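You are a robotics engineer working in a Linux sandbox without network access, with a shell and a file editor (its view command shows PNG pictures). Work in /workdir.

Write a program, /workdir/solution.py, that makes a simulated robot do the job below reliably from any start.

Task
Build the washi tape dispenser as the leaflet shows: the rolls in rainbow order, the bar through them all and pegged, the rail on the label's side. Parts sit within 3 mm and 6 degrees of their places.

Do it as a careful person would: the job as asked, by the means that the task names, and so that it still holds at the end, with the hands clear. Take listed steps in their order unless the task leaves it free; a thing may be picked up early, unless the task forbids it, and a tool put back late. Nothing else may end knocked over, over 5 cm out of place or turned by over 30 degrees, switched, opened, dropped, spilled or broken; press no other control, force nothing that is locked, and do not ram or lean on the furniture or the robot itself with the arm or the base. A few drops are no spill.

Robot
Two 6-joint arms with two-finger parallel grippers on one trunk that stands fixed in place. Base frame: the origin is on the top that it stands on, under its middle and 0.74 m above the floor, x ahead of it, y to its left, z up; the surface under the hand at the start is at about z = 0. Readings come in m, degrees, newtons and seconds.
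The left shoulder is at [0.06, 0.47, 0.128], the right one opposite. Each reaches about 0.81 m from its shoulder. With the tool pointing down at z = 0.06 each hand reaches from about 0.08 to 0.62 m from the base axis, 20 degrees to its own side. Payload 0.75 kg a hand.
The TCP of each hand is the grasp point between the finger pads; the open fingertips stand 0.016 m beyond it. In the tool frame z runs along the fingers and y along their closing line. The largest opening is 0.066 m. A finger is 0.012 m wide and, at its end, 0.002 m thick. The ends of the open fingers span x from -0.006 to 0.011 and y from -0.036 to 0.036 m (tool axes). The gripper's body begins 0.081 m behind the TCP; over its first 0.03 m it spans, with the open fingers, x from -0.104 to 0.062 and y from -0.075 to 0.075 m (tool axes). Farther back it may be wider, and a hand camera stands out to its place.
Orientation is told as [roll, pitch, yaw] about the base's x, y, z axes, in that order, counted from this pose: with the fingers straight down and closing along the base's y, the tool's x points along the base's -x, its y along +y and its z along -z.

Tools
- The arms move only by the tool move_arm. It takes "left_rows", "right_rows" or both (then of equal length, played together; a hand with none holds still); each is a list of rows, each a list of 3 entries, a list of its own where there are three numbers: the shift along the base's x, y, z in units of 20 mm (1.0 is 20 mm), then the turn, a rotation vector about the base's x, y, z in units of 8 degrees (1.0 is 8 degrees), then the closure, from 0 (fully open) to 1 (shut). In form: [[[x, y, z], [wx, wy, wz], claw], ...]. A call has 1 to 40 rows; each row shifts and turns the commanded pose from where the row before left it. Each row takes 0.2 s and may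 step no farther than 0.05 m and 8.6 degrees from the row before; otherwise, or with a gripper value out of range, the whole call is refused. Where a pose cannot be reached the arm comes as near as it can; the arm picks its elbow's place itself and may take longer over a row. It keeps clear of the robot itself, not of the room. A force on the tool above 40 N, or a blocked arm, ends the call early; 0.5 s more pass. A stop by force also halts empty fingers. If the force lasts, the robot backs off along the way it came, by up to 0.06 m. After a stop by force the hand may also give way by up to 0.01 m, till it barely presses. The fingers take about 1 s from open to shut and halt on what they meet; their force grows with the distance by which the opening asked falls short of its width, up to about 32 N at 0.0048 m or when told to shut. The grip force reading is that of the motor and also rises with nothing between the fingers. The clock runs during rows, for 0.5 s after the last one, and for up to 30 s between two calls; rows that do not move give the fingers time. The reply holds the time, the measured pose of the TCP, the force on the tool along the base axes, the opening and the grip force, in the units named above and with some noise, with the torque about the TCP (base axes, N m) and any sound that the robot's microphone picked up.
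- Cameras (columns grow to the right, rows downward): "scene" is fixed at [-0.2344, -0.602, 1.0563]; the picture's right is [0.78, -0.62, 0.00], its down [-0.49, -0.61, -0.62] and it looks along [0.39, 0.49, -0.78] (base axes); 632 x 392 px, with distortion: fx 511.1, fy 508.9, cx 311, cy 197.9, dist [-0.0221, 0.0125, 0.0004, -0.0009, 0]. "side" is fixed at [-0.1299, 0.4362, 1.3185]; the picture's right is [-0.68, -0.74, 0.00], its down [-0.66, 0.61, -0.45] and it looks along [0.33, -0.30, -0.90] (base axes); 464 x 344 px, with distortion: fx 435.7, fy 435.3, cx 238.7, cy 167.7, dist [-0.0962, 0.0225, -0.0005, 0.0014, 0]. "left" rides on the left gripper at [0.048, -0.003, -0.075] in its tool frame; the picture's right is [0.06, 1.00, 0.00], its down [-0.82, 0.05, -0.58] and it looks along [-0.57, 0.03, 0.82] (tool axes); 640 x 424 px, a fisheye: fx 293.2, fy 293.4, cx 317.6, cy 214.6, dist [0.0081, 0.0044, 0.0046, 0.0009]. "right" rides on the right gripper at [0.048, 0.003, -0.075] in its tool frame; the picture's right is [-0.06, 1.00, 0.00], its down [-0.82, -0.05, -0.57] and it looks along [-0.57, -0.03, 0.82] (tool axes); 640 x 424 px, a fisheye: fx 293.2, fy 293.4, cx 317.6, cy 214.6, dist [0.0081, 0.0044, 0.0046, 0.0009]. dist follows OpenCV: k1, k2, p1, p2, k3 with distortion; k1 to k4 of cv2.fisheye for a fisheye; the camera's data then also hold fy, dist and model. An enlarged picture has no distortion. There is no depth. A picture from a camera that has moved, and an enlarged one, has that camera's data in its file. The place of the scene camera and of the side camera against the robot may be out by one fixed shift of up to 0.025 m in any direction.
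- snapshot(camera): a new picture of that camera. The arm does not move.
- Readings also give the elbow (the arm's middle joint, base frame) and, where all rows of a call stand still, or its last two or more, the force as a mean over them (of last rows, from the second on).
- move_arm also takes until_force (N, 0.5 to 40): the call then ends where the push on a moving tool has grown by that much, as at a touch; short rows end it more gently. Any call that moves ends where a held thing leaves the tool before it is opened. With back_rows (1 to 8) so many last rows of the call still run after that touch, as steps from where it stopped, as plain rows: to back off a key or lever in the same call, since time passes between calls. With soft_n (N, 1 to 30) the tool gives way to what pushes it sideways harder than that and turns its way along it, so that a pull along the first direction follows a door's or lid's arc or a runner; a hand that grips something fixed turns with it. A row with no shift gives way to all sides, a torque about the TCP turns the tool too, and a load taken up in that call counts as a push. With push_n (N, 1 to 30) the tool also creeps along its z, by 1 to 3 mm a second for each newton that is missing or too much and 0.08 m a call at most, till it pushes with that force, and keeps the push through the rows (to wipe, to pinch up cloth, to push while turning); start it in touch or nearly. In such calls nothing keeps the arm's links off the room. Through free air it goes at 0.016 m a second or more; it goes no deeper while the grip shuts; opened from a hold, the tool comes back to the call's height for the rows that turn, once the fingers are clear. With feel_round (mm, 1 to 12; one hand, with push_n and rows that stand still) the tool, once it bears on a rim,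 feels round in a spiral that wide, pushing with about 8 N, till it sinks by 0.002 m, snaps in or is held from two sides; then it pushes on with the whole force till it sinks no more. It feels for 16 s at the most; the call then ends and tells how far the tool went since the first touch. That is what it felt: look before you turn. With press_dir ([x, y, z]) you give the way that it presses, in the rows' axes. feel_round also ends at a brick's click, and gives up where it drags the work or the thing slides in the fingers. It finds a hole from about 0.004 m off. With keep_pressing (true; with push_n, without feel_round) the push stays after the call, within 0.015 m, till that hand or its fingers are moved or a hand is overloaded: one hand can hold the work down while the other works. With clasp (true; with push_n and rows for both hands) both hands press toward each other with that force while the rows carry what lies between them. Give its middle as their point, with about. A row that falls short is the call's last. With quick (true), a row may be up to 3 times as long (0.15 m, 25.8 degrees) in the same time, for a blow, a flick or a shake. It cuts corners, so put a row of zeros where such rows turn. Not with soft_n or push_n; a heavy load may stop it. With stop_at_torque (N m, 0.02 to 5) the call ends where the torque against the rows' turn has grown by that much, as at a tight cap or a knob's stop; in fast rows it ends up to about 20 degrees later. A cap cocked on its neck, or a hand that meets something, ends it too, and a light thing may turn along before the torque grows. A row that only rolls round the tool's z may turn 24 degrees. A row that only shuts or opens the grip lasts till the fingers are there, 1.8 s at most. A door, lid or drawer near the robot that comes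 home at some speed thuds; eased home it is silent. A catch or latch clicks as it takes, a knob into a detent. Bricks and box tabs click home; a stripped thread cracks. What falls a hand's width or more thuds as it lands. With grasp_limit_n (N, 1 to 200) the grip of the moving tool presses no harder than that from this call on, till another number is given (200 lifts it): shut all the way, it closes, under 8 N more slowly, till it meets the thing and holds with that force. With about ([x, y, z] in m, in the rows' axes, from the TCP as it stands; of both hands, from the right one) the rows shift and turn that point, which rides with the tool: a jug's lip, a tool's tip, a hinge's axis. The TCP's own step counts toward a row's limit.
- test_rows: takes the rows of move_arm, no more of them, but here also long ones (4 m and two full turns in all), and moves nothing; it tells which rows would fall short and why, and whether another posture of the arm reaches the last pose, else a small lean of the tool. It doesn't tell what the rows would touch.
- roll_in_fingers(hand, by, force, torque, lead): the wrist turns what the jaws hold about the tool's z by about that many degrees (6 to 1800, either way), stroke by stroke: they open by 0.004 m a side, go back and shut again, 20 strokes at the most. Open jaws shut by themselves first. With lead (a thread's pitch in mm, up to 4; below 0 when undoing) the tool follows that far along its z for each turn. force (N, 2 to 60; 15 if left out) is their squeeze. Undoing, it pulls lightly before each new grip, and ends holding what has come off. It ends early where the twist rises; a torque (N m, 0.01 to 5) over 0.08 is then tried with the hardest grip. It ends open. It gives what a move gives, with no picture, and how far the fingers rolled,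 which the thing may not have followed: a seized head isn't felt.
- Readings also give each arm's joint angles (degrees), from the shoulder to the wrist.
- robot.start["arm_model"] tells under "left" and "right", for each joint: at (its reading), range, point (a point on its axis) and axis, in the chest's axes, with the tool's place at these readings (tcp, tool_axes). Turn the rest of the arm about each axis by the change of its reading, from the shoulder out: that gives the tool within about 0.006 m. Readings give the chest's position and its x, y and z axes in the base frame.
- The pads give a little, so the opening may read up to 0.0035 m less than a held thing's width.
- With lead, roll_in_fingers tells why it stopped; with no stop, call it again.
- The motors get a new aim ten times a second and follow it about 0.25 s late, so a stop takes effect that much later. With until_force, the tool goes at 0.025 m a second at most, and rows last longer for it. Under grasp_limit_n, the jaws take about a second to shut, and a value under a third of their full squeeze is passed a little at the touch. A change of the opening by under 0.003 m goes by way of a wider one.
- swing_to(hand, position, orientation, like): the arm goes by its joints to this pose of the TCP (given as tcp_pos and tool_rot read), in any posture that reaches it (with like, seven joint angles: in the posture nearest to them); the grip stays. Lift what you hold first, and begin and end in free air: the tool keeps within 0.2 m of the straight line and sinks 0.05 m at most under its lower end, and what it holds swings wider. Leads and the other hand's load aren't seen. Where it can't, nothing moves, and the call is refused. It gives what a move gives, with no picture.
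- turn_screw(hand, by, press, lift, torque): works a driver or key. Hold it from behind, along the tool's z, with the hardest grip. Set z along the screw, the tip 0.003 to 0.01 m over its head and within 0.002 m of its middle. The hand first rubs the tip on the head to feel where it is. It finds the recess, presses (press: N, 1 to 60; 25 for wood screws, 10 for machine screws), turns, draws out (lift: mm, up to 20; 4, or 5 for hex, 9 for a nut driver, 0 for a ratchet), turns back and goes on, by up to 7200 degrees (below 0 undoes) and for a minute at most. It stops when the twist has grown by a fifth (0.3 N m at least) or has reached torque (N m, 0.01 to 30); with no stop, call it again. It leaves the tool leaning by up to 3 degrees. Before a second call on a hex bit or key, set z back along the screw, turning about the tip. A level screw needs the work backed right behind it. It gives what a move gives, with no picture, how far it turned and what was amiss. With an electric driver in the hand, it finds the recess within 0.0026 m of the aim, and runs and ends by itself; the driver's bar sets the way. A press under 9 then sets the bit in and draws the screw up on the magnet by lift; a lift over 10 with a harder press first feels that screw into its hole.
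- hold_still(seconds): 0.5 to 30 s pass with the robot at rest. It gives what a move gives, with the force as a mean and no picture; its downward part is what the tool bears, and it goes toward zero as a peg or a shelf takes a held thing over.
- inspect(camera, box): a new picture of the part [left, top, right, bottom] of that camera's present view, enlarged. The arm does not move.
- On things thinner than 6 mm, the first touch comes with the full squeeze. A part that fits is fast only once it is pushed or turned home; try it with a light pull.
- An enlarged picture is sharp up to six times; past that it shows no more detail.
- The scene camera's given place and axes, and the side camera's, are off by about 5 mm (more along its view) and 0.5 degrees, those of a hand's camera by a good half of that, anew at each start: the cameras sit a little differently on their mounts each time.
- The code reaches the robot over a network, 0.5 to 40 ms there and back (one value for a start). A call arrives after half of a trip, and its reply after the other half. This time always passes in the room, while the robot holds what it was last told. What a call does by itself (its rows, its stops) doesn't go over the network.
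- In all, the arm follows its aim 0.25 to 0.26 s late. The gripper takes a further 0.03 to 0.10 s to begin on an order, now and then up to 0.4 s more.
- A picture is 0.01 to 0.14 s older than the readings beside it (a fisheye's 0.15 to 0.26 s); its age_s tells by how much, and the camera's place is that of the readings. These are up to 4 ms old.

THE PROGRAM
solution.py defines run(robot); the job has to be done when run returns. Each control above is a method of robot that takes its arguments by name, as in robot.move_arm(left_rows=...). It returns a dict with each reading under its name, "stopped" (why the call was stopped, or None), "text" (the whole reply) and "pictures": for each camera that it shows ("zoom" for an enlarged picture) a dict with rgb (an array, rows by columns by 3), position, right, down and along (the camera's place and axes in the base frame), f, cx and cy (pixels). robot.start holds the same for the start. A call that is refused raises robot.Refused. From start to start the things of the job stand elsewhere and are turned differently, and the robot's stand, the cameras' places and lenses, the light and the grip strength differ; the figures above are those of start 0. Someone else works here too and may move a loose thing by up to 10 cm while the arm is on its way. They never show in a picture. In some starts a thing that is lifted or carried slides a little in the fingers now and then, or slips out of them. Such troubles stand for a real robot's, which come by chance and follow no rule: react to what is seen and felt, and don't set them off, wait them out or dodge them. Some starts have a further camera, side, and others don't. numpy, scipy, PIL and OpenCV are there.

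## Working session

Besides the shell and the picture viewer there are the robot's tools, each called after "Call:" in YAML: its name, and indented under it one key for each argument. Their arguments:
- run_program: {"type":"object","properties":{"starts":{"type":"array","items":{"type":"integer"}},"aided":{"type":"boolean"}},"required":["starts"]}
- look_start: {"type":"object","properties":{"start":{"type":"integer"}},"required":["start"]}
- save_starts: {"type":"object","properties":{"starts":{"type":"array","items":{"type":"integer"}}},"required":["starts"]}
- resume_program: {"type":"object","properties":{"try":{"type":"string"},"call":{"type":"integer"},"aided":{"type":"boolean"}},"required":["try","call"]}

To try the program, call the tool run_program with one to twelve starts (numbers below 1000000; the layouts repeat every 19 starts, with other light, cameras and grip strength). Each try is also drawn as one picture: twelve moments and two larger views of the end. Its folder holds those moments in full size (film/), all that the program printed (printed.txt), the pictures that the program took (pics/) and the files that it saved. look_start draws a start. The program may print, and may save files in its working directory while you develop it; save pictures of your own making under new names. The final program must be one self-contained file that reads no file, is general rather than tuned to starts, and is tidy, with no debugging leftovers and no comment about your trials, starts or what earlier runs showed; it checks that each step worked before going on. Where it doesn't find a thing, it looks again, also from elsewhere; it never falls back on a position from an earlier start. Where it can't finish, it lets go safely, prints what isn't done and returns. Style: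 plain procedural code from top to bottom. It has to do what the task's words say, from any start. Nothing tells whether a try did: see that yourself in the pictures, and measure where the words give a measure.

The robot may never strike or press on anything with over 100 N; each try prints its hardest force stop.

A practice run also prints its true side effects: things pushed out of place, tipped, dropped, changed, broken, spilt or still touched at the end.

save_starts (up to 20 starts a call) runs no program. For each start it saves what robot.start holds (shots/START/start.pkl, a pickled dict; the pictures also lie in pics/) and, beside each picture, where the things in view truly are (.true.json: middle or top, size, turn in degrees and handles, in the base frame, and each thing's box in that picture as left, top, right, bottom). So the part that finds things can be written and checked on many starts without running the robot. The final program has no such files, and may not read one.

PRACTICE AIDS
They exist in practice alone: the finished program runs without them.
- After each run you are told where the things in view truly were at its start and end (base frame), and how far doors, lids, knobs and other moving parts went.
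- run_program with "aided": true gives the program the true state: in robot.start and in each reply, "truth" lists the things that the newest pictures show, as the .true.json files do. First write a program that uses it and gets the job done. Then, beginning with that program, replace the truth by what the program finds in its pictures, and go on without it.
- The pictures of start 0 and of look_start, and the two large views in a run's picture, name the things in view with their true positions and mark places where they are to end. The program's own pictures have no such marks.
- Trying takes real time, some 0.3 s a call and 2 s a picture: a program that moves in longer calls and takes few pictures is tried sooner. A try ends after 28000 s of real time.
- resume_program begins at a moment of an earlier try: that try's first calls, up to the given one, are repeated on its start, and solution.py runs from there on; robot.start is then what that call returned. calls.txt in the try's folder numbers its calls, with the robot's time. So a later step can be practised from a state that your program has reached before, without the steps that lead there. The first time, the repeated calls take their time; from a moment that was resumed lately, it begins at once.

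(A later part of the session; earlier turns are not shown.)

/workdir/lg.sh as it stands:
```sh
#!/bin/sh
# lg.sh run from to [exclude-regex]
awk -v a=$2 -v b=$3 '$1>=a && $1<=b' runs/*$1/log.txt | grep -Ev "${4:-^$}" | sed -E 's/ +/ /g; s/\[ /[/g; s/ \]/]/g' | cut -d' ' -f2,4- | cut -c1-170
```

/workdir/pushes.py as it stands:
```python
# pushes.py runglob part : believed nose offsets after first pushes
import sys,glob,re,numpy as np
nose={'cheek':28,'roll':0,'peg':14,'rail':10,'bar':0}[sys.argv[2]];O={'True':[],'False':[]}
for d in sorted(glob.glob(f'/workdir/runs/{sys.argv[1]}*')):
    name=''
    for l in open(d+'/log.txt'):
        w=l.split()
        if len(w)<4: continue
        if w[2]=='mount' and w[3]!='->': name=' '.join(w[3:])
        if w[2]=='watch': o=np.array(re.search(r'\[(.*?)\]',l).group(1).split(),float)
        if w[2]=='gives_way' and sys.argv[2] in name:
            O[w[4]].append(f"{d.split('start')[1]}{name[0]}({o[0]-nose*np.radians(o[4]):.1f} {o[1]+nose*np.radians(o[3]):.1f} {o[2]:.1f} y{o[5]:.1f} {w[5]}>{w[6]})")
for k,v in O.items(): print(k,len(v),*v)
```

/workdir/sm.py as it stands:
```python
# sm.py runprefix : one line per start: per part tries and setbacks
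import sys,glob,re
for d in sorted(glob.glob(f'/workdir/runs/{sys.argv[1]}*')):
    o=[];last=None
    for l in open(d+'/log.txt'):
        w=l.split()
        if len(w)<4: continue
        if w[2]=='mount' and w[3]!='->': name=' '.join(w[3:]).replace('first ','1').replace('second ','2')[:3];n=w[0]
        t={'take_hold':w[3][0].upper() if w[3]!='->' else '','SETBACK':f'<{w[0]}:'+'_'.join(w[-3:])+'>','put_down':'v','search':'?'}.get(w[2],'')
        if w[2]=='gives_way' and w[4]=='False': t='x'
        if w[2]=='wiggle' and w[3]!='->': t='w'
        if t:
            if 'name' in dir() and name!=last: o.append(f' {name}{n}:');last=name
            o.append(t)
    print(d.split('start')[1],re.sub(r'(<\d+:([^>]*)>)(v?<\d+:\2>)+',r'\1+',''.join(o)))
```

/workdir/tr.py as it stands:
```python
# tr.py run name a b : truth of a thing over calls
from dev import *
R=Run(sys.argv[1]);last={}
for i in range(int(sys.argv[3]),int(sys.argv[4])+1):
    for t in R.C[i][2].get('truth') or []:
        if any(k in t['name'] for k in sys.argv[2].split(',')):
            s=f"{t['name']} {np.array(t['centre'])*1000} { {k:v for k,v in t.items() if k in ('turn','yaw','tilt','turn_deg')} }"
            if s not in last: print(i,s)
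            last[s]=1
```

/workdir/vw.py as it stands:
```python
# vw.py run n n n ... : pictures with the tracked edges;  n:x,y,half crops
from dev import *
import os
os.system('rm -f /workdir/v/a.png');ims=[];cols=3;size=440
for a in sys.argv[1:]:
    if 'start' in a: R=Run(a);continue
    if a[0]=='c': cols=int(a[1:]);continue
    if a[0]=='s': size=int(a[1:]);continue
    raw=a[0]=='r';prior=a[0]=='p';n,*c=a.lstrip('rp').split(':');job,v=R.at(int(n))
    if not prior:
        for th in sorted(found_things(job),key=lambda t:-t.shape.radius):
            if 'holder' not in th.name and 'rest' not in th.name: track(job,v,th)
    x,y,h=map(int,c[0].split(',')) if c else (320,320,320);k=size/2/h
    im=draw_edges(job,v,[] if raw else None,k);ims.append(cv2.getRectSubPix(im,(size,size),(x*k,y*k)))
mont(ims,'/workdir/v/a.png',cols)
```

Call:
run_program:
  starts: [19,22,26,28,29,31,35,36]
  aided: true

```text
start 19: the program ran to its end; ended at 1536 s after 1110 calls; force stops 0; side effects: none; picture: runs/017_start19/film.png
truly, at the start (base frame, m): dispenser base middle [0.404, -0.126, 0.015], turned 51.0 degrees; dotted tape roll middle [0.163, 0.112, 0.029], turned 154.0 degrees; dotted tape roll middle [0.228, 0.248, 0.029], turned 154.0 degrees; dotted tape roll middle [0.119, 0.022, 0.029], turned 154.0 degrees; dotted tape roll middle [0.184, 0.157, 0.029], turned 154.0 degrees; dotted tape roll middle [0.141, 0.067, 0.029], turned 154.0 degrees; dotted tape roll middle [0.206, 0.203, 0.029], turned 154.0 degrees; end cheek middle [0.386, 0.324, 0.035], turned -87.0 degrees; lock peg middle [0.612, 0.285, 0.006], turned -123.0 degrees; end cheek middle [0.389, 0.269, 0.035], turned -87.0 degrees; lock peg middle [0.4, 0.477, 0.006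], turned -46.0 degrees; spindle bar middle [0.128, -0.146, 0.018], turned -94.0 degrees; notched rail middle [0.179, -0.149, 0.016], turned -94.0 degrees; parts holder middle [0.39, 0.249, 0.011], turned -87.0 degrees; bar rest middle [0.153, -0.148, 0.007], turned -94.0 degrees; roll holder middle [0.173, 0.135, 0.007], turned -116.0 degrees
truly, at the end (base frame, m): dispenser base middle [0.404, -0.124, 0.015], turned 75.0 degrees; dotted tape roll middle [0.391, -0.17, 0.033], turned -15.0 degrees; dotted tape roll middle [0.396, -0.151, 0.033], turned -15.0 degrees; dotted tape roll middle [0.403, -0.134, 0.033], turned 165.0 degrees; dotted tape roll middle [0.407, -0.115, 0.033], turned 166.0 degrees; dotted tape roll middle [0.411, -0.095, 0.033], turned 165.0 degrees; dotted tape roll middle [0.416, -0.078, 0.033], turned -15.0 degrees; end cheek middle [0.388, -0.188, 0.037], turned 75.0 degrees; lock peg middle [0.383, -0.201, 0.041], turned -93.0 degrees; end cheek middle [0.422, -0.06, 0.037], turned 75.0 degrees; lock peg middle [0.424, -0.048, 0.041], turned 86.0 degrees; spindle bar middle [0.404, -0.124, 0.038], turned -105.0 degrees; notched rail middle [0.427, -0.129, 0.063], turned -105.0 degrees; parts holder middle [0.39, 0.248, 0.011], turned -87.0 degrees; bar rest middle [0.153, -0.147, 0.007], turned -94.0 degrees; roll holder middle [0.175, 0.134, 0.007], turned -116.0 degrees
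no hand gets the second peg in
the second peg does not show in the hand
The dispenser is built.

start 22: the program ran to its end; ended at 705 s after 569 calls; force stops 0; side effects: none; picture: runs/017_start22/film.png
truly, at the start (base frame, m): dispenser base middle [0.195, -0.084, 0.015], turned -152.0 degrees; dotted tape roll middle [0.245, 0.141, 0.029], turned 176.0 degrees; dotted tape roll middle [0.256, 0.291, 0.029], turned 176.0 degrees; dotted tape roll middle [0.237, 0.041, 0.029], turned 176.0 degrees; dotted tape roll middle [0.248, 0.191, 0.029], turned 176.0 degrees; dotted tape roll middle [0.241, 0.091, 0.029], turned 176.0 degrees; dotted tape roll middle [0.252, 0.241, 0.029], turned 176.0 degrees; end cheek middle [0.388, 0.255, 0.035], turned -84.0 degrees; lock peg middle [0.464, -0.026, 0.006], turned -118.0 degrees; end cheek middle [0.394, 0.201, 0.035], turned -84.0 degrees; lock peg middle [0.376, -0.11, 0.006], turned -7.0 degrees; spindle bar middle [0.344, -0.365, 0.018], turned -70.0 degrees; notched rail middle [0.393, -0.348, 0.016], turned -70.0 degrees; parts holder middle [0.396, 0.181, 0.011], turned -84.0 degrees; roll holder middle [0.246, 0.166, 0.007], turned -94.0 degrees; bar rest middle [0.369, -0.356, 0.007], turned -70.0 degrees
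truly, at the end (base frame, m): dispenser base middle [0.195, -0.084, 0.015], turned -152.0 degrees; dotted tape roll middle [0.238, -0.063, 0.033], turned 118.0 degrees; dotted tape roll middle [0.22, -0.07, 0.033], turned -62.0 degrees; dotted tape roll middle [0.204, -0.08, 0.033], turned -62.0 degrees; dotted tape roll middle [0.186, -0.09, 0.033], turned 118.0 degrees; dotted tape roll middle [0.17, -0.098, 0.033], turned 117.0 degrees; dotted tape roll middle [0.152, -0.108, 0.033], turned 118.0 degrees; end cheek middle [0.136, -0.115, 0.037], turned -152.0 degrees; lock peg middle [0.339, 0.0, 0.006], turned 90.0 degrees; end cheek middle [0.253, -0.054, 0.037], turned -152.0 degrees; lock peg middle [0.376, -0.11, 0.006], turned -7.0 degrees; spindle bar middle [0.193, -0.085, 0.038], turned 28.0 degrees; notched rail middle [0.393, -0.348, 0.016], turned -70.0 degrees; bar rest middle [0.369, -0.356, 0.007], turned -70.0 degrees; roll holder middle [0.246, 0.166, 0.007], turned -94.0 degrees; parts holder middle [0.396, 0.182, 0.011], turned -84.0 degrees
no hand can get at the first peg
no hand can get at the first peg
no hand can get at the first peg
no hand can get at the first peg
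no hand can get at the first peg
no hand can get at the first peg
Not in place: red roll, violet roll, first peg, second peg, rail

start 26: the program ran to its end; ended at 1117 s after 856 calls; force stops 0; side effects: wd peg0 is still touched; picture: runs/017_start26/film.png
truly, at the start (base frame, m): dispenser base middle [0.377, -0.155, 0.015], turned -82.0 degrees; dotted tape roll middle [0.254, 0.253, 0.029], turned 179.0 degrees; dotted tape roll middle [0.257, 0.403, 0.029], turned 179.0 degrees; dotted tape roll middle [0.253, 0.153, 0.029], turned 179.0 degrees; dotted tape roll middle [0.255, 0.303, 0.029], turned 179.0 degrees; dotted tape roll middle [0.254, 0.203, 0.029], turned 179.0 degrees; dotted tape roll middle [0.256, 0.353, 0.029], turned 179.0 degrees; end cheek middle [0.406, 0.283, 0.035], turned -108.0 degrees; lock peg middle [0.169, 0.224, 0.006], turned -116.0 degrees; end cheek middle [0.389, 0.23, 0.035], turned -108.0 degrees; lock peg middle [0.387, 0.419, 0.006], turned -48.0 degrees; spindle bar middle [0.14, -0.249, 0.018], turned -63.0 degrees; notched rail middle [0.187, -0.225, 0.016], turned -63.0 degrees; parts holder middle [0.383, 0.211, 0.011], turned -108.0 degrees; roll holder middle [0.254, 0.278, 0.007], turned -91.0 degrees; leaflet middle [0.6, -0.013, 0.133], turned -79.0 degrees
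truly, at the end (base frame, m): dispenser base middle [0.379, -0.152, 0.015], turned -81.0 degrees; dotted tape roll middle [0.372, -0.104, 0.033], turned -171.0 degrees; dotted tape roll middle [0.375, -0.123, 0.033], turned 9.0 degrees; dotted tape roll middle [0.377, -0.142, 0.033], turned -172.0 degrees; dotted tape roll middle [0.379, -0.161, 0.033], turned 9.0 degrees; dotted tape roll middle [0.382, -0.18, 0.033], turned 9.0 degrees; dotted tape roll middle [0.387, -0.2, 0.033], turned -171.0 degrees; end cheek middle [0.369, -0.087, 0.037], turned -81.0 degrees; lock peg middle [0.255, 0.467, 0.221], turned -49.0 degrees; end cheek middle [0.389, -0.217, 0.037], turned -81.0 degrees; lock peg middle [0.387, 0.419, 0.006], turned -48.0 degrees; spindle bar middle [0.38, -0.152, 0.038], turned -81.0 degrees; notched rail middle [0.187, -0.225, 0.016], turned -63.0 degrees; roll holder middle [0.256, 0.278, 0.007], turned -91.0 degrees; bar rest middle [0.163, -0.237, 0.007], turned -63.0 degrees; parts holder middle [0.383, 0.212, 0.011], turned -108.0 degrees
the first cheek is not where it was
the bar does not go in
there is no room to lay the first peg down
there is no room to lay the first peg down
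there is no room to lay the first peg down
there is no room to lay the first peg down
there is no room to lay the first peg down
there is no room to lay the first peg down
there is no room to lay the first peg down
there is no room to lay the first peg down
there is no room to lay the first peg down
there is no room to lay the first peg down
there is no room to lay the first peg down
there is no room to lay the first peg down
Not in place: red roll, first peg, second peg, rail

start 28: the program ran to its end; ended at 1215 s after 985 calls; force stops 0; side effects: none; picture: runs/017_start28/film.png
truly, at the start (base frame, m): dispenser base middle [0.432, -0.29, 0.015], turned -106.0 degrees; dotted tape roll middle [0.246, 0.064, 0.029], turned 179.0 degrees; dotted tape roll middle [0.249, 0.214, 0.029], turned 179.0 degrees; dotted tape roll middle [0.244, -0.036, 0.029], turned 179.0 degrees; dotted tape roll middle [0.247, 0.114, 0.029], turned 179.0 degrees; dotted tape roll middle [0.245, 0.014, 0.029], turned 179.0 degrees; dotted tape roll middle [0.248, 0.164, 0.029], turned 179.0 degrees; end cheek middle [0.356, 0.177, 0.035], turned -95.0 degrees; lock peg middle [0.113, 0.003, 0.006], turned 98.0 degrees; end cheek middle [0.351, 0.122, 0.035], turned -95.0 degrees; lock peg middle [0.318, -0.237, 0.006], turned -156.0 degrees; spindle bar middle [0.171, -0.261, 0.018], turned -115.0 degrees; notched rail middle [0.218, -0.283, 0.016], turned -115.0 degrees; parts holder middle [0.35, 0.102, 0.011], turned -95.0 degrees; roll holder middle [0.246, 0.089, 0.007], turned -91.0 degrees; bar rest middle [0.195, -0.272, 0.007], turned -115.0 degrees
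truly, at the end (base frame, m): dispenser base middle [0.44, -0.282, 0.015], turned -104.0 degrees; dotted tape roll middle [0.453, -0.235, 0.033], turned -14.0 degrees; dotted tape roll middle [0.448, -0.254, 0.033], turned 166.0 degrees; dotted tape roll middle [0.443, -0.273, 0.033], turned -14.0 degrees; dotted tape roll middle [0.438, -0.292, 0.033], turned -14.0 degrees; dotted tape roll middle [0.433, -0.31, 0.033], turned 166.0 degrees; dotted tape roll middle [0.428, -0.329, 0.033], turned -15.0 degrees; end cheek middle [0.424, -0.347, 0.037], turned -104.0 degrees; lock peg middle [0.421, -0.358, 0.041], turned -94.0 degrees; end cheek middle [0.456, -0.219, 0.037], turned -104.0 degrees; lock peg middle [0.458, -0.205, 0.041], turned -2.0 degrees; spindle bar middle [0.44, -0.281, 0.038], turned -104.0 degrees; notched rail middle [0.419, -0.278, 0.063], turned 76.0 degrees; bar rest middle [0.194, -0.272, 0.007], turned -115.0 degrees; parts holder middle [0.35, 0.103, 0.011], turned -95.0 degrees; roll holder middle [0.246, 0.09, 0.007], turned -91.0 degrees
The dispenser is built.

start 29: the program ran to its end; ended at 1500 s after 1149 calls; force stops 0; side effects: none; picture: runs/017_start29/film.png
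truly, at the start (base frame, m): dispenser base middle [0.126, -0.153, 0.015], turned 109.0 degrees; dotted tape roll middle [0.218, 0.157, 0.029], turned 170.0 degrees; dotted tape roll middle [0.245, 0.305, 0.029], turned 170.0 degrees; dotted tape roll middle [0.201, 0.058, 0.029], turned 170.0 degrees; dotted tape roll middle [0.227, 0.206, 0.029], turned 170.0 degrees; dotted tape roll middle [0.21, 0.108, 0.029], turned 170.0 degrees; dotted tape roll middle [0.236, 0.255, 0.029], turned 170.0 degrees; end cheek middle [0.405, 0.253, 0.035], turned -90.0 degrees; lock peg middle [0.389, -0.052, 0.006], turned -142.0 degrees; end cheek middle [0.404, 0.198, 0.035], turned -90.0 degrees; lock peg middle [0.515, 0.178, 0.006], turned 173.0 degrees; spindle bar middle [0.261, -0.282, 0.018], turned -122.0 degrees; notched rail middle [0.305, -0.309, 0.016], turned -122.0 degrees; leaflet middle [0.539, -0.211, 0.133], turned -98.0 degrees; parts holder middle [0.404, 0.178, 0.011], turned -90.0 degrees; roll holder middle [0.222, 0.182, 0.007], turned -100.0 degrees
truly, at the end (base frame, m): dispenser base middle [0.143, -0.133, 0.015], turned 97.0 degrees; dotted tape roll middle [0.15, -0.181, 0.033], turned -173.0 degrees; dotted tape roll middle [0.146, -0.162, 0.033], turned -173.0 degrees; dotted tape roll middle [0.145, -0.143, 0.033], turned -173.0 degrees; dotted tape roll middle [0.141, -0.124, 0.033], turned 7.0 degrees; dotted tape roll middle [0.14, -0.105, 0.033], turned -173.0 degrees; dotted tape roll middle [0.138, -0.085, 0.033], turned 7.0 degrees; end cheek middle [0.137, -0.068, 0.04], turned 97.0 degrees; lock peg middle [0.153, -0.211, 0.041], turned -177.0 degrees; end cheek middle [0.151, -0.199, 0.037], turned 97.0 degrees; lock peg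 middle [0.137, -0.053, 0.045], turned 110.0 degrees; spindle bar middle [0.144, -0.132, 0.04], turned -84.0 degrees; notched rail middle [0.168, -0.131, 0.063], turned 95.0 degrees; bar rest middle [0.283, -0.295, 0.007], turned -122.0 degrees; roll holder middle [0.223, 0.182, 0.007], turned -100.0 degrees; parts holder middle [0.404, 0.18, 0.011], turned -90.0 degrees
the rail does not go in
no hand can get at the first peg
no hand can get at the first peg
no hand can get at the first peg
no hand can get at the first peg
no hand can get at the first peg
no hand can get at the first peg
Not in place: second cheek, first peg, second peg

start 31: the program ran to its end; ended at 1265 s after 941 calls; force stops 0; side effects: none; picture: runs/017_start31/film.png
truly, at the start (base frame, m): dispenser base middle [0.23, -0.048, 0.015], turned -8.0 degrees; dotted tape roll middle [0.225, 0.16, 0.029], turned -178.0 degrees; dotted tape roll middle [0.22, 0.31, 0.029], turned -178.0 degrees; dotted tape roll middle [0.228, 0.06, 0.029], turned -178.0 degrees; dotted tape roll middle [0.223, 0.21, 0.029], turned -178.0 degrees; dotted tape roll middle [0.227, 0.11, 0.029], turned -178.0 degrees; dotted tape roll middle [0.222, 0.26, 0.029], turned -178.0 degrees; end cheek middle [0.483, 0.204, 0.035], turned -94.0 degrees; lock peg middle [0.397, 0.187, 0.006], turned 4.0 degrees; end cheek middle [0.479, 0.149, 0.035], turned -94.0 degrees; lock peg middle [0.331, -0.317, 0.006], turned 94.0 degrees; spindle bar middle [0.237, -0.253, 0.018], turned -81.0 degrees; notched rail middle [0.288, -0.245, 0.016], turned -81.0 degrees; roll holder middle [0.223, 0.185, 0.007], turned -88.0 degrees; leaflet middle [0.525, -0.235, 0.133], turned -91.0 degrees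; bar rest middle [0.263, -0.249, 0.007], turned -81.0 degrees
truly, at the end (base frame, m): dispenser base middle [0.245, -0.071, 0.015], turned 11.0 degrees; dotted tape roll middle [0.198, -0.08, 0.033], turned -79.0 degrees; dotted tape roll middle [0.217, -0.077, 0.033], turned -79.0 degrees; dotted tape roll middle [0.236, -0.073, 0.033], turned 100.0 degrees; dotted tape roll middle [0.254, -0.069, 0.033], turned -79.0 degrees; dotted tape roll middle [0.273, -0.066, 0.033], turned -79.0 degrees; dotted tape roll middle [0.292, -0.061, 0.033], turned -79.0 degrees; end cheek middle [0.309, -0.058, 0.037], turned 11.0 degrees; lock peg middle [0.32, -0.055, 0.041], turned 14.0 degrees; end cheek middle [0.18, -0.083, 0.037], turned 11.0 degrees; lock peg middle [0.165, -0.086, 0.041], turned -151.0 degrees; spindle bar middle [0.242, -0.07, 0.038], turned -168.0 degrees; notched rail middle [0.25, -0.092, 0.063], turned -169.0 degrees; bar rest middle [0.262, -0.249, 0.007], turned -81.0 degrees; roll holder middle [0.224, 0.185, 0.007], turned -88.0 degrees; leaflet middle [0.525, -0.235, 0.133], turned -91.0 degrees
The dispenser is built.

start 35: the program ran to its end; ended at 1104 s after 819 calls; force stops 0; side effects: none; picture: runs/017_start35/film.png
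truly, at the start (base frame, m): dispenser base middle [0.176, 0.01, 0.015], turned 50.0 degrees; dotted tape roll middle [0.235, 0.252, 0.029], turned 28.0 degrees; dotted tape roll middle [0.203, 0.338, 0.03], turned -152.0 degrees; dotted tape roll middle [0.279, 0.159, 0.029], turned 24.0 degrees; dotted tape roll middle [0.222, 0.276, 0.022], turned 97.0 degrees; dotted tape roll middle [0.268, 0.186, 0.022], turned 79.0 degrees; dotted tape roll middle [0.205, 0.312, 0.027], turned 74.0 degrees; end cheek middle [0.408, 0.251, 0.035], turned -120.0 degrees; lock peg middle [0.244, -0.115, 0.014], turned 37.0 degrees; end cheek middle [0.38, 0.204, 0.035], turned -120.0 degrees; lock peg middle [0.3, -0.094, 0.014], turned -8.0 degrees; spindle bar middle [0.088, -0.19, 0.018], turned -119.0 degrees; notched rail middle [0.134, -0.215, 0.016], turned -119.0 degrees; roll holder middle [0.223, 0.277, 0.007], turned -65.0 degrees; parts holder middle [0.371, 0.186, 0.011], turned -120.0 degrees; bar rest middle [0.111, -0.203, 0.007], turned -119.0 degrees
truly, at the end (base frame, m): dispenser base middle [0.176, 0.01, 0.015], turned 50.0 degrees; dotted tape roll middle [0.146, -0.027, 0.033], turned 140.0 degrees; dotted tape roll middle [0.158, -0.013, 0.033], turned 140.0 degrees; dotted tape roll middle [0.169, 0.004, 0.033], turned 140.0 degrees; dotted tape roll middle [0.182, 0.017, 0.033], turned 140.0 degrees; dotted tape roll middle [0.194, 0.033, 0.033], turned -40.0 degrees; dotted tape roll middle [0.207, 0.046, 0.033], turned 140.0 degrees; end cheek middle [0.218, 0.061, 0.037], turned 50.0 degrees; lock peg middle [0.225, 0.071, 0.041], turned 16.0 degrees; end cheek middle [0.133, -0.041, 0.037], turned 50.0 degrees; lock peg middle [0.125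, -0.053, 0.041], turned -165.0 degrees; spindle bar middle [0.175, 0.009, 0.038], turned -129.0 degrees; notched rail middle [0.194, -0.003, 0.065], turned -130.0 degrees; roll holder middle [0.222, 0.278, 0.007], turned -65.0 degrees; parts holder middle [0.371, 0.186, 0.011], turned -120.0 degrees; bar rest middle [0.111, -0.202, 0.007], turned -119.0 degrees
the violet roll is not where it was
The dispenser is built.

start 36: the program ran to its end; ended at 968 s after 738 calls; force stops 0; side effects: none; picture: runs/017_start36/film.png
truly, at the start (base frame, m): dispenser base middle [0.188, -0.088, 0.015], turned -158.0 degrees; dotted tape roll middle [0.281, 0.199, 0.029], turned 158.0 degrees; dotted tape roll middle [0.338, 0.338, 0.029], turned 158.0 degrees; dotted tape roll middle [0.243, 0.107, 0.029], turned 158.0 degrees; dotted tape roll middle [0.3, 0.245, 0.029], turned 158.0 degrees; dotted tape roll middle [0.262, 0.153, 0.029], turned 158.0 degrees; dotted tape roll middle [0.319, 0.292, 0.029], turned 158.0 degrees; end cheek middle [0.517, 0.263, 0.035], turned -121.0 degrees; lock peg middle [0.038, 0.253, 0.006], turned 47.0 degrees; end cheek middle [0.489, 0.216, 0.035], turned -121.0 degrees; lock peg middle [0.269, 0.01, 0.006], turned 47.0 degrees; spindle bar middle [0.171, -0.266, 0.018], turned -109.0 degrees; notched rail middle [0.22, -0.284, 0.016], turned -109.0 degrees; parts holder middle [0.479, 0.199, 0.011], turned -121.0 degrees; roll holder middle [0.29, 0.223, 0.007], turned -112.0 degrees; bar rest middle [0.196, -0.275, 0.007], turned -109.0 degrees
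truly, at the end (base frame, m): dispenser base middle [0.188, -0.087, 0.015], turned -158.0 degrees; dotted tape roll middle [0.233, -0.07, 0.033], turned -68.0 degrees; dotted tape roll middle [0.214, -0.076, 0.033], turned -68.0 degrees; dotted tape roll middle [0.197, -0.085, 0.033], turned 113.0 degrees; dotted tape roll middle [0.179, -0.092, 0.033], turned 113.0 degrees; dotted tape roll middle [0.161, -0.099, 0.033], turned 112.0 degrees; dotted tape roll middle [0.144, -0.106, 0.033], turned 113.0 degrees; end cheek middle [0.127, -0.113, 0.037], turned -158.0 degrees; lock peg middle [0.115, -0.119, 0.041], turned -146.0 degrees; end cheek middle [0.249, -0.062, 0.037], turned -158.0 degrees; lock peg middle [0.262, -0.058, 0.041], turned 33.0 degrees; spindle bar middle [0.188, -0.088, 0.038], turned 22.0 degrees; notched rail middle [0.302, -0.11, 0.002], turned 12.0 degrees; bar rest middle [0.196, -0.275, 0.007], turned -109.0 degrees; roll holder middle [0.29, 0.222, 0.007], turned -112.0 degrees; parts holder middle [0.479, 0.199, 0.011], turned -121.0 degrees
stopped in row 1 (right hand): the held thing left the tool
a pose was out of reach
stopped in row 17 (right hand): the held thing left the tool
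no hand can get at the rail
no hand can get at the rail
no hand can get at the rail
no hand can get at the rail
no hand can get at the rail
Not in place: rail
```

```bash
cd /workdir && cp -r src src_017 && ./py sm.py 017
```

```text
19 R 1ch49:LR 2ch129:Lw red178:R ora218:LR yel277:R gre321:LR blu385:R vio426:LR bar487:R 1pe568:Lv?LR 2pe665:Lv?Lv?Lv?Lv?Lv?Lv?Lv?Lv<916:second_peg_in>?L<964:in_the_hand>v?RL rai1058:R
22  1ch33:L 2ch83:Lw red132:R ora179:L yel219:Rwx gre274:L blu310:R vio360:L bar421:R 1pe501:Lv?Lv?<567:the_first_peg>+
26  1ch33:L 2ch82:Lv?R red163:LR ora224:LR yel286:R gre328:LR blu387:LR vio445:LR 1ch511:R<524:where_it_was>? bar538:Rwxwxwxwxwxxwxwxwx<751:not_go_in>R 1pe795:Lv?Lv<845:first_peg_down>+
28  1ch33:LR 2ch101:LR red173:R ora215:LR yel284:R gre326:R blu370:R vio412:LR bar479:LRxxxwxxwxwxwxw 1pe725:RLR 2pe812:LR rai881:Rwxwxwxw
29  rai983:R 1ch48:LR 2ch116:Lwxwxwxwxwx red264:L ora304:LR yel367:R gre413:Lwx blu478:L vio523:LR bar586:RL 1pe707:RLRLR 2pe843:LR rai903:Rxwxwxwxwxwxwxwxwx<1104:not_go_in>w 1pe1141:<1147:the_first_peg>+
31  1pe1149:R 1ch49:LR 2ch123:L red172:R ora215:L yel259:R gre309:LR blu371:R vio409:Lw bar453:Rwxxwxwxwxwxwxwx 1pe662:Rv?LR 2pe755:LRLRLR rai895:R
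35  1ch33:L 2ch83:L red131:L ora178:LR yel236:L gre272:LR blu336:LR vio399:<405:where_it_was>?LRv?Lv?Lv?R bar578:R 1pe654:R 2pe709:L rai757:Rwx
36  1ch33:L 2ch88:L red132:L ora183:Lv?R yel262:R gre304:L blu350:L vio401:L bar453:R<474:left_the_tool>?Rw 1pe556:LR 2pe629:<630:out_of_reach>LR rai702:R<722:left_the_tool>?<736:at_the_rail>+
```

View /workdir/runs/017_start35/film.png

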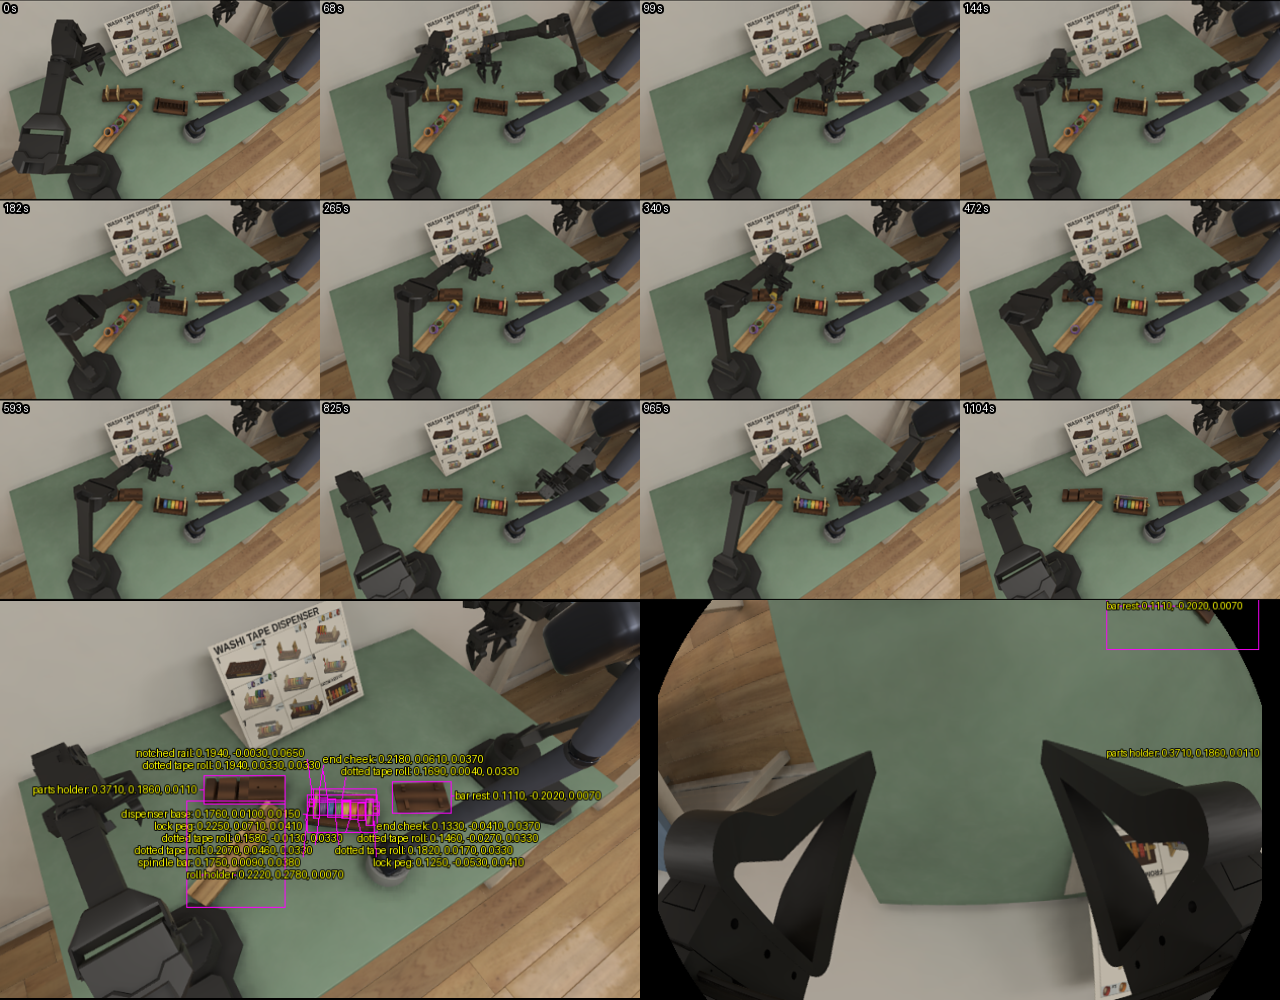

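```bash
cd /workdir && ./lg.sh 017_start31 476 560 'see base|settle' | cut -c1-110 | head -70; ./py tr.py 017_start31 'base,spindle' 495 560 | sed -E "s/'yaw': //g; s/'tilt': //g; s/spindle bar//g; s/ +/ /g" | tr '\n' '|'; ./py pushes.py 017 bar | grep False
```

```text
476 see bar r475:s0.67 c0.82 L131 d2.6/1.7 l476:s0.84 c0.47 L136 d4.9/3.0
476 watch -> [-176.2 -0.5 23.4 -2.8 0. -0.6] 
477 slide -> [2.4 0.9 1.6 -0. 0. -0.2] 
478 pass_gate 161
479 slide -> [1.3 0.6 -0.2 -0.2 -0. 0.] 
482 see bar r481:s0.91 c0.89 L121 d0.3/0.4 l482:s0.86 c0.37 L164 d1.5/0.6
482 watch -> [-164.1 0.1 -0.6 -0.7 -0.2 0.1] 
487 see bar r486:s0.90 c0.89 L122 d0.3/0.2 l487:s0.86 c0.42 L162 d0.7/0.3
487 watch -> [-165.7 0.7 -0.1 -0.3 -0.3 0.] 
489 slide -> [-0.2 0.9 0.2 0. 0.2 -0.3] 
492 see bar r491:s0.89 c0.87 L111 d1.0/0.4 l492:s0.88 c0.36 L162 d1.1/0.4
492 watch -> [-152. -0.1 -0.3 -0.3 0.2 -0.2] 
492 gives_way -> True 152 152.0 [0. 0. 0.] 
492 pass_gate 100
493 slide -> [0.6 0.9 0. -0.2 0.3 -0.2] 
496 see bar r495:s0.88 c0.79 L94 d0.4/0.1 l496:s0.88 c0.32 L166 d0.6/0.6
496 watch -> [-104.9 -0.1 -0.1 -0.5 0.2 -0.2] 
500 see bar r499:s0.88 c0.80 L95 d0.4/0.3 l500:s0.87 c0.32 L162 d0.5/0.6
500 watch -> [-105.1 -0.1 0.2 -0.5 0.1 -0.3] 
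502 slide -> [0.6 -0.3 -0.3 0.1 -0.2 0.2] 
505 see bar r504:s0.87 c0.80 L88 d0.5/0.3 l505:s0.88 c0.32 L166 d0.8/0.6
505 watch -> [-90.7 0.2 0. -0.3 -0.2 0.1] 
505 gives_way -> True 91 90.8 [0. 0. 0.] 
505 pass_gate 29
506 slide -> [-0.3 1.8 1.5 0.4 0. 0.5] 
509 see bar r508:s0.86 c0.73 L60 d0.9/0.5 l509:s0.89 c0.34 L97 d1.9/1.3
509 watch -> [-42.2 -1.8 2.3 -0.1 -0.4 1.4] 
514 see bar r513:s0.88 c0.71 L54 d0.7/0.6 l514:s0.87 c0.28 L89 d0.9/0.8
514 watch -> [-33.6 -0.6 0.2 -0.5 0.1 -0.] 
516 slide -> [-7.1 3.2 -0.3 0.4 0.5 0.5] 
516 wiggle 26.2
517 wiggle -> 24.1 
520 see bar r519:s0.83 c0.60 L51 d0.8/0.4 l520:s0.87 c0.25 L71 d0.6/0.1
520 watch -> [-28.7 1.2 -0.3 0.5 0.2 1.5] 
520 gives_way -> False 20 28.8 [0. 0. 0.] 
521 slide -> [-0.4 0.6 -0. 0.2 0.3 0.2] 
524 see bar r523:s0.89 c0.77 L55 d0.6/0.3 l524:s0.87 c0.25 L83 d0.7/0.5
524 watch -> [-34.4 0.7 -0.3 0.2 0.3 0.3] 
525 slide -> [0.6 1.6 -0.2 0.3 0.1 -0.3] 
528 see bar r527:s0.82 c0.49 L43 d0.9/0.5 l528:-
528 watch -> [-18.7 0.5 -0.5 0.6 -0. -0.4] 
528 gives_way -> True 20 18.8 [0. 0. 0.] 
529 slide -> [0.1 0.6 -0.5 0.5 0.5 -0.4] 
532 see bar r531:- l532:-
532 watch -> [2. 0.6 -1.2 0.6 0.5 -0.3] 
532 gives_way -> False 0 -2.0 [0. 0. 0.] 
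533 slide -> [0.6 -0.2 -0.3 0.1 -0.2 -0.3] 
534 post_watcher -> [30.7 129.1 79.5] 
537 see bar r536:s0.80 c0.58 L62 d0.5/0.3 l537:-
537 watch -> [-35. -1. -0.7 -0. 0.3 -0.3] 
541 see bar r540:s0.79 c0.58 L63 d0.7/0.4 l541:-
541 watch -> [-34.3 0.5 -0.4 0.7 -0.1 -0.2] 
543 slide -> [-7.9 0.7 -1.3 0.2 0.7 0.2] 
543 wiggle 27.7
544 wiggle -> 26.2 
547 see bar r546:s0.76 c0.54 L58 d1.8/1.1 l547:-
547 watch -> [-27.1 1.8 -0.7 0.4 -0. 0.4] 
547 gives_way -> False 20 27.1 [0. 0. 0.] 
548 slide -> [1.3 -0.1 -0.9 -0.1 -0.3 0.1] 
551 see bar r550:s0.82 c0.55 L61 d1.1/0.9 l551:-
551 watch -> [-33.5 0.4 -1.8 0. -0.3 0.] 
555 see bar r554:s0.80 c0.57 L63 d0.8/0.3 l555:-
555 watch -> [-34.9 -0.3 -0. -0.1 -1. -0.4] 
558 slide -> [-7.9 1.6 -0.2 0.4 0.6 0.5] 
558 wiggle 27.5
559 wiggle -> 26.0 
495 dispenser base [229. -83. 15.] {15.0, 0}|495 [ 129. -110. 39.] {-165.0, 2}|497 [ 129. -110. 39.] {-165.0, 3}|501 [ 128. -110. 38.] {-165.0, 3}|502 [ 143. -106. 39.] {-164.0, 3}|506 dispenser base [237. -78. 15.] {14.0, 0}|506 [197. -90. 41.] {-165.0, 3}|510 [205. -87. 38.] {-166.0, 3}|511 [205. -87. 39.] {-166.0, 3}|512 [205. -86. 39.] {-166.0, 3}|516 dispenser base [240. -75. 15.] {13.0, 0}|516 [211. -80. 39.] {-166.0, 4}|517 [213. -80. 38.] {-165.0, 5}|518 [213. -80. 38.] {-165.0, 4}|521 [208. -81. 38.] {-167.0, 4}|522 [207. -81. 38.] {-167.0, 4}|525 [222. -78. 38.] {-167.0, 4}|529 [241. -75. 40.] {-168.0, 5}|533 [207. -84. 40.] {-168.0, 4}|538 [208. -83. 42.] {-167.0, 4}|539 [208. -82. 42.] {-167.0, 4}|543 dispenser base [240. -75. 15.] {12.0, 0}|543 [214. -79. 41.] {-167.0, 4}|544 dispenser base [241. -74. 15.] {12.0, 0}|544 [215. -78. 41.] {-167.0, 4}|548 [210. -81. 41.] {-167.0, 5}|549 [209. -82. 41.] {-167.0, 5}|552 [209. -83. 43.] {-168.0, 5}|556 [210. -82. 45.] {-168.0, 5}|557 [211. -82.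 43.] {-168.0, 5}|558 dispenser base [243. -72. 15.] {12.0, 0}|558 [215. -77. 42.] {-167.0, 4}|559 [217. -76. 43.] {-167.0, 5}|False 25 26b(26.8 1.2 2.9 y-0.2 20>27.0) 26b(27.6 1.7 3.6 y-0.7 20>28.0) 26b(26.9 1.3 0.5 y0.1 20>26.9) 26b(27.1 1.5 1.7 y-0.2 20>27.3) 26b(5.6 1.7 -2.7 y-0.6 0>5.8) 26b(5.5 1.2 -2.2 y-0.5 0>5.7) 26b(26.7 1.7 0.8 y-1.0 20>26.9) 26b(8.0 0.9 -2.4 y-0.1 0>8.2) 26b(26.4 0.7 3.7 y0.2 20>26.7) 28b(-0.6 -0.1 -0.7 y-0.1 0>-0.6) 28b(-0.1 -0.6 -0.7 y0.2 0>-0.1) 28b(0.4 -0.5 -0.4 y0.0 0>0.5) 28b(26.4 0.5 1.0 y0.2 20>26.5) 28b(-0.5 -0.3 -1.3 y-0.1 0>-0.4) 28b(26.9 1.0 -1.6 y-0.2 20>26.9) 28b(27.1 0.6 -1.8 y-1.3 20>27.3) 28b(28.0 0.5 -2.2 y0.7 20>28.1) 31b(-28.7 1.2 -0.3 y1.5 20>28.8) 31b(2.0 0.6 -1.2 y-0.3 0>-2.0) 31b(-27.1 1.8 -0.7 y0.4 20>27.1) 31b(-26.3 4.1 0.4 y0.5 20>26.4) 31b(-27.1 3.0 -1.7 y0.2 20>27.2) 31b(-27.3 -0.5 -1.7 y0.8 20>27.4) 31b(-27.0 1.6 -1.1 y1.2 20>27.2) 31b(-26.5 0.2 -1.9 y-0.6 20>26.7)
```

```bash
cd /workdir && ./lg.sh 017_start26 585 690 'see base|settle|wiggle [0-9]' | sed -E 's/see bar //; s/ -> / /' | cut -c1-90 | head -75 | paste - - ; ./py tr.py 017_start26 'base,spindle' 580 690 | sed -E "s/'yaw': //g; s/'tilt': //g; s/spindle bar//g; s/dispenser //; s/ +/ /g; s/\.0?//g" | tr '\n' '|'; grep post_watcher runs/017_start26/log.txt | tail -7
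```

```text
586 r585:s0.91 c0.88 L116 d0.7/0.3 l586:s0.94 c0.90 L161 d0.4/0.3	586 watch [105. -0.2 0.4 -0. -0.1 0.] 
587 slide [2.3 -4. 1. -0.1 -0.3 0.1] 	590 r589:s0.90 c0.86 L118 d0.8/0.5 l590:s0.91 c0.86 L148 d1.0/0.2
590 watch [89.6 -0.3 1.3 0.5 0.2 0.5] 	590 gives_way True 91 89.7 [0. 0. 0.] 
590 pass_gate 29	591 slide [-0.1 0.5 1. 0.3 0. -0.1] 
594 r593:s0.86 c0.82 L71 d0.6/0.4 l594:s0.90 c0.79 L51 d0.6/0.4	594 watch [33.5 0.4 1.6 0.1 0.2 -0.1] 
598 r597:s0.86 c0.78 L71 d0.7/0.6 l598:s0.93 c0.86 L46 d0.7/0.7	598 watch [33.5 0.3 0.7 -0.2 -0. -0.1] 
600 slide [3.6 -9.9 0.7 -0.6 0.1 0.2] 	601 wiggle 26.2 
604 r603:s0.83 c0.67 L70 d2.9/1.9 l604:s0.90 c0.73 L36 d2.3/1.5	604 watch [26.8 1.2 2.9 -0.2 2.9 -0.2] 
604 gives_way False 20 27.0 [0. 0. 0.] 	605 slide [0.2 3.4 0.1 0.1 0.1 0.4] 
608 r607:s0.85 c0.70 L69 d0.6/0.5 l608:s0.94 c0.87 L30 d0.2/0.6	608 watch [29.7 0.8 0.6 -0.1 0.1 0.4] 
617 r616:s0.86 c0.76 L81 d1.1/0.7 l617:s0.94 c0.87 L48 d1.3/0.3	617 watch [36. 0.6 2.1 -0. 1.1 -0.4] 
621 slide [4.8 -11.5 -1. -0.5 0.2 -0.1] 	622 wiggle 26.4 
625 see red roll r624:s0.31 c0.01 L58 d1.6/2.0 l625:-	625 r624:s0.82 c0.70 L76 d3.1/2.0 l625:s0.93 c0.84 L36 d3.6/2.5
625 watch [27.6 1.7 3.6 0.3 4.1 -0.7] 	625 gives_way False 20 28.0 [0. 0. 0.] 
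626 slide [0. 1.2 0.2 0. 0.2 0.1] 	628 post_watcher [-92. 57.6 144.4] 
631 r630:s0.85 c0.74 L83 d0.6/0.5 l631:-	631 watch [31.8 -0. 0.5 -0.5 -0.5 -0.] 
638 r637:s0.84 c0.75 L85 d2.4/1.6 l638:-	638 watch [34.1 0.8 1.7 -0.3 1.5 -0.1] 
640 slide [2.7 -10.3 -0.2 -0.7 0.1 -0.3] 	641 wiggle 26.9 
644 r643:s0.84 c0.67 L81 d2.8/1.9 l644:-	644 watch [26.9 1.3 0.5 0. 1.3 0.1] 
644 gives_way False 20 26.9 [0. 0. 0.] 	645 slide [0.3 -2.3 -1.2 -0.2 -0.1 -0.] 
648 r647:s0.87 c0.71 L92 d1.9/1.2 l648:-	648 watch [36.5 0.2 2.2 -0.2 2.4 -0.1] 
652 r651:s0.88 c0.76 L90 d0.8/0.5 l652:-	652 watch [34.5 0.5 2.1 0.2 1.7 -0.2] 
657 slide [1.9 -7.4 0.7 -0.6 0.2 -0.3] 	658 wiggle 26.8 
661 r660:s0.87 c0.72 L83 d2.4/1.6 l661:-	661 watch [27.1 1.5 1.7 0. 2.2 -0.2] 
661 gives_way False 20 27.3 [0. 0. 2.5] 	662 slide [0.8 1.8 0.2 0. -0.3 -0.3] 
665 r664:s0.87 c0.72 L84 d1.1/0.7 l665:-	665 watch [31.7 1.6 1.8 0.2 -0.3 -0.2] 
670 r669:s0.89 c0.73 L90 d1.8/1.2 l670:-	670 watch [34.6 0.4 1.2 -0.5 -0. -0.5] 
672 slide [1. -0.5 0.3 -0.3 -0. 0.] 	675 r674:s0.84 c0.56 L73 d0.5/0.4 l675:-
675 watch [20.4 0.9 -1. -0.2 -0.7 -0.2] 	675 gives_way True 20 20.5 [0. 0. -2.5] 
676 slide [1.6 -4.9 0.1 -0.6 0. -0.3] 	677 wiggle 4.9 
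680 r679:s0.70 c0.36 L50 d1.5/1.0 l680:-	680 watch [5.6 1.7 -2.7 -0.3 -2.1 -0.6] 
680 gives_way False 0 5.8 [0. 0. -2.5] 	681 slide [0.4 -1.6 -1.1 -0.3 0.1 -0.2] 
683 post_watcher [-113.2 -84. 98.3] 	686 r685:s0.89 c0.77 L89 d2.7/1.9 l686:-
686 watch [35.5 0.2 2.9 0.4 1.5 -0.3] 	
580 base [ 377 -155 15] {-82, 0}|580 [ 392 -258 40] {-82, 4}|581 [ 391 -258 39] {-82, 5}|582 [ 392 -258 39] {-82, 5}|583 [ 392 -258 38] {-82, 5}|587 [ 392 -248 39] {-81, 4}|588 [ 390 -243 39] {-81, 4}|591 [ 382 -188 40] {-82, 5}|592 [ 383 -188 40] {-82, 5}|595 [ 383 -188 39] {-82, 5}|599 [ 382 -188 38] {-82, 5}|600 [ 382 -185 40] {-80, 5}|601 base [ 378 -154 15] {-82, 0}|601 [ 383 -181 41] {-81, 6}|605 [ 382 -185 39] {-81, 5}|609 [ 382 -186 39] {-81, 5}|610 [ 384 -192 39] {-82, 5}|611 [ 383 -191 40] {-82, 5}|612 [ 384 -190 39] {-81, 5}|613 [ 383 -190 39] {-82, 5}|614 [ 383 -190 40] {-82, 5}|618 [ 383 -188 39] {-81, 5}|621 base [ 378 -153 15] {-82, 0}|621 [ 384 -186 41] {-81, 5}|622 [ 384 -180 42] {-82, 6}|626 [ 383 -186 38] {-81, 4}|627 [ 383 -185 39] {-81, 5}|628 [ 384 -185 39] {-81, 5}|632 [ 383 -185 39] {-81, 4}|633 [ 384 -187 39] {-82, 5}|634 [ 385 -188 40] {-82, 5}|635 [ 384 -187 40] {-82, 5}|639 [ 384 -187 39] {-82, 4}|640 [ 384 -183 40] {-81, 4}|641 [ 383 -180 41] {-81, 5}|645 [ 384 -189 39] {-81, 4}|650 [ 383 -187 39] {-82, 4}|655 [ 383 -186 39] {-82, 4}|657 [ 384 -180 40] {-82, 4}|658 [ 384 -179 41] {-82, 5}|662 [ 384 -184 39] {-82, 3}|666 [ 384 -186 39] {-82, 4}|667 [ 383 -187 38] {-82, 4}|671 [ 383 -186 38] {-82, 4}|672 [ 382 -173 38] {-82, 4}|673 [ 382 -172 38] {-82, 4}|676 [ 380 -157 38] {-82, 3}|677 [ 380 -157 39] {-82, 3}|682 [ 384 -188 40] {-82, 4}|683 [ 384 -188 41] {-82, 4}|687 [ 384 -187 38] {-82, 4}| 420   575   post_watcher -> [ -68.8 -135.5  145.5] 
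 479   657   post_watcher -> [-142.2 -128.2  174. ] 
 558   768   post_watcher -> [ -11.9 -193.9  105.7] 
 628   841    post_watcher -> [-92.   57.6 144.4] 
 683   906    post_watcher -> [-113.2  -84.    98.3] 
 736   955    post_watcher -> [  -0.4 -164.4  149.9] 
 767  1005   post_watcher -> [-90.   56.2 153.4] 
```

```bash
cd /workdir && for p in "bar" "first peg" "second peg" "rail"; do echo "== $p"; for d in runs/017*; do echo -n "${d##*start}: "; grep -m1 "DONE $p" $d/log.txt | grep -o '\[[^]]*\]' | head -1 | tr -s ' ' | tr '\n' ' '; grep -E "^[0-9]+ 0 $p" $d/log.txt | tail -1 | grep -o '[TF][a-z]* \[[^]]*\]' | tr -s ' ' | tr '\n' ' '; echo; done | grep '\['; done; ./py vw.py 017_start26 594:320,320,130 593:320,250,130 017_start31 514:320,300,130 c3 s430
```

```text
== bar
19: [-0.4 0.1 -0.7 -1.1 0.3 0.1] True [ 0. -0. -0.4 -1.9 -0.3 0.1] 
22: [ 1.6 -0.7 -0.2 -0.6 -0.2 0.2] 
26: [ 1.1 0.3 -0.6 0.3 -0.4 -0.2] 
28: [-0.8 -0.7 0.4 0.4 -1.1 0.3] True [-1.4 -0.1 -0.6 1.7 -0. 0. ] 
29: [ 0.6 -0.2 -1.2 -0.3 -0.1 -0. ] True [ 1.6 -1.1 0.7 2.9 -0.5 -1.4] 
31: [-1.5 0.6 -0.8 0.2 0.1 -0.4] True [-2.1 0.3 -0.4 -0.5 -0.2 0.7] 
35: [-1.1 0.1 -0.6 -1. 0.1 0. ] True [-0.5 0.1 -1.1 -0.6 -0.3 0.7] 
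36: [ 0.7 0.2 -0.2 1.1 -0.1 -0.2] 
== first peg
19: [-0.4 -0. -0.6 -1.4 1.4 0. ] True [-0.8 0.2 -0. -1.4 1.5 -0. ] 
28: [ 1.2 -0.5 -0.9 -0.7 -3.7 -0. ] True [ 0.4 -0.6 -0.1 -0.5 -0.6 0. ] 
29: [ 0.3 0.6 -0.3 4.6 -2.9 0. ] False [-0.7 0.2 -1.5 7.1 -4.6 -0. ] 
31: [ 0.4 -0.4 -0.4 -0.4 1.8 -0. ] True [ 0.9 0.4 -0. -1.2 -0.3 -0. ] 
35: [-0.5 -0.1 -0.4 0.4 1.6 0. ] True [-0.9 -0.2 0.7 -1.9 1. -0. ] 
36: [-0.2 0.1 -0.3 -0.4 0.7 -0. ] 
== second peg
19: [-0.3 -0.6 -0.7 -1.4 -2.7 -0. ] True [-0.2 -0.3 -0.7 2.4 -2.6 0. ] 
28: [ 0.5 -0.1 -0.3 2.1 0.4 -0. ] True [ 0.5 -0.4 -0.6 1.8 1. -0. ] 
29: [-0.3 -0.3 -0.4 0.5 -0.2 0. ] False [-0.6 0. 0.9 15.7 3.2 -0. ] 
31: [ 0.3 -0.4 -0.7 -0.5 -0.9 0. ] True [ 0.7 -0.3 -0.7 -0.5 -0.3 0. ] 
35: [-0.5 0.2 -0.2 -0.2 1. 0. ] True [-0.8 0.4 -0.2 -0.3 -0. 0. ] 
36: [ 0.1 0.8 -0.8 0.2 -0.9 0. ] 
== rail
19: [ 0.8 -0.4 -0.9 0. 0.1 -0.1] True [ 0.8 -0.4 -1.1 0. 0. -0.1] 
28: [-0.2 0.3 -0.8 -0. 0. -0.2] True [-0.1 0.5 -0.9 -0. -0.2 -0.1] 
29: [ 0.8 -1.6 -0.6 -0. 0.5 0.3] True [ 0.4 -1.2 -0.8 -0. 0.3 0. ] 
31: [-0.1 0.4 -0.8 -0. -0.5 0.2] True [ 0.4 0.2 -0.6 -0. -0.1 -0.2] 
35: [-0.1 0.7 0.1 -0. -0.1 -0. ] True [ 1.1 0.2 0.9 -0.1 1.7 0.2] 
```

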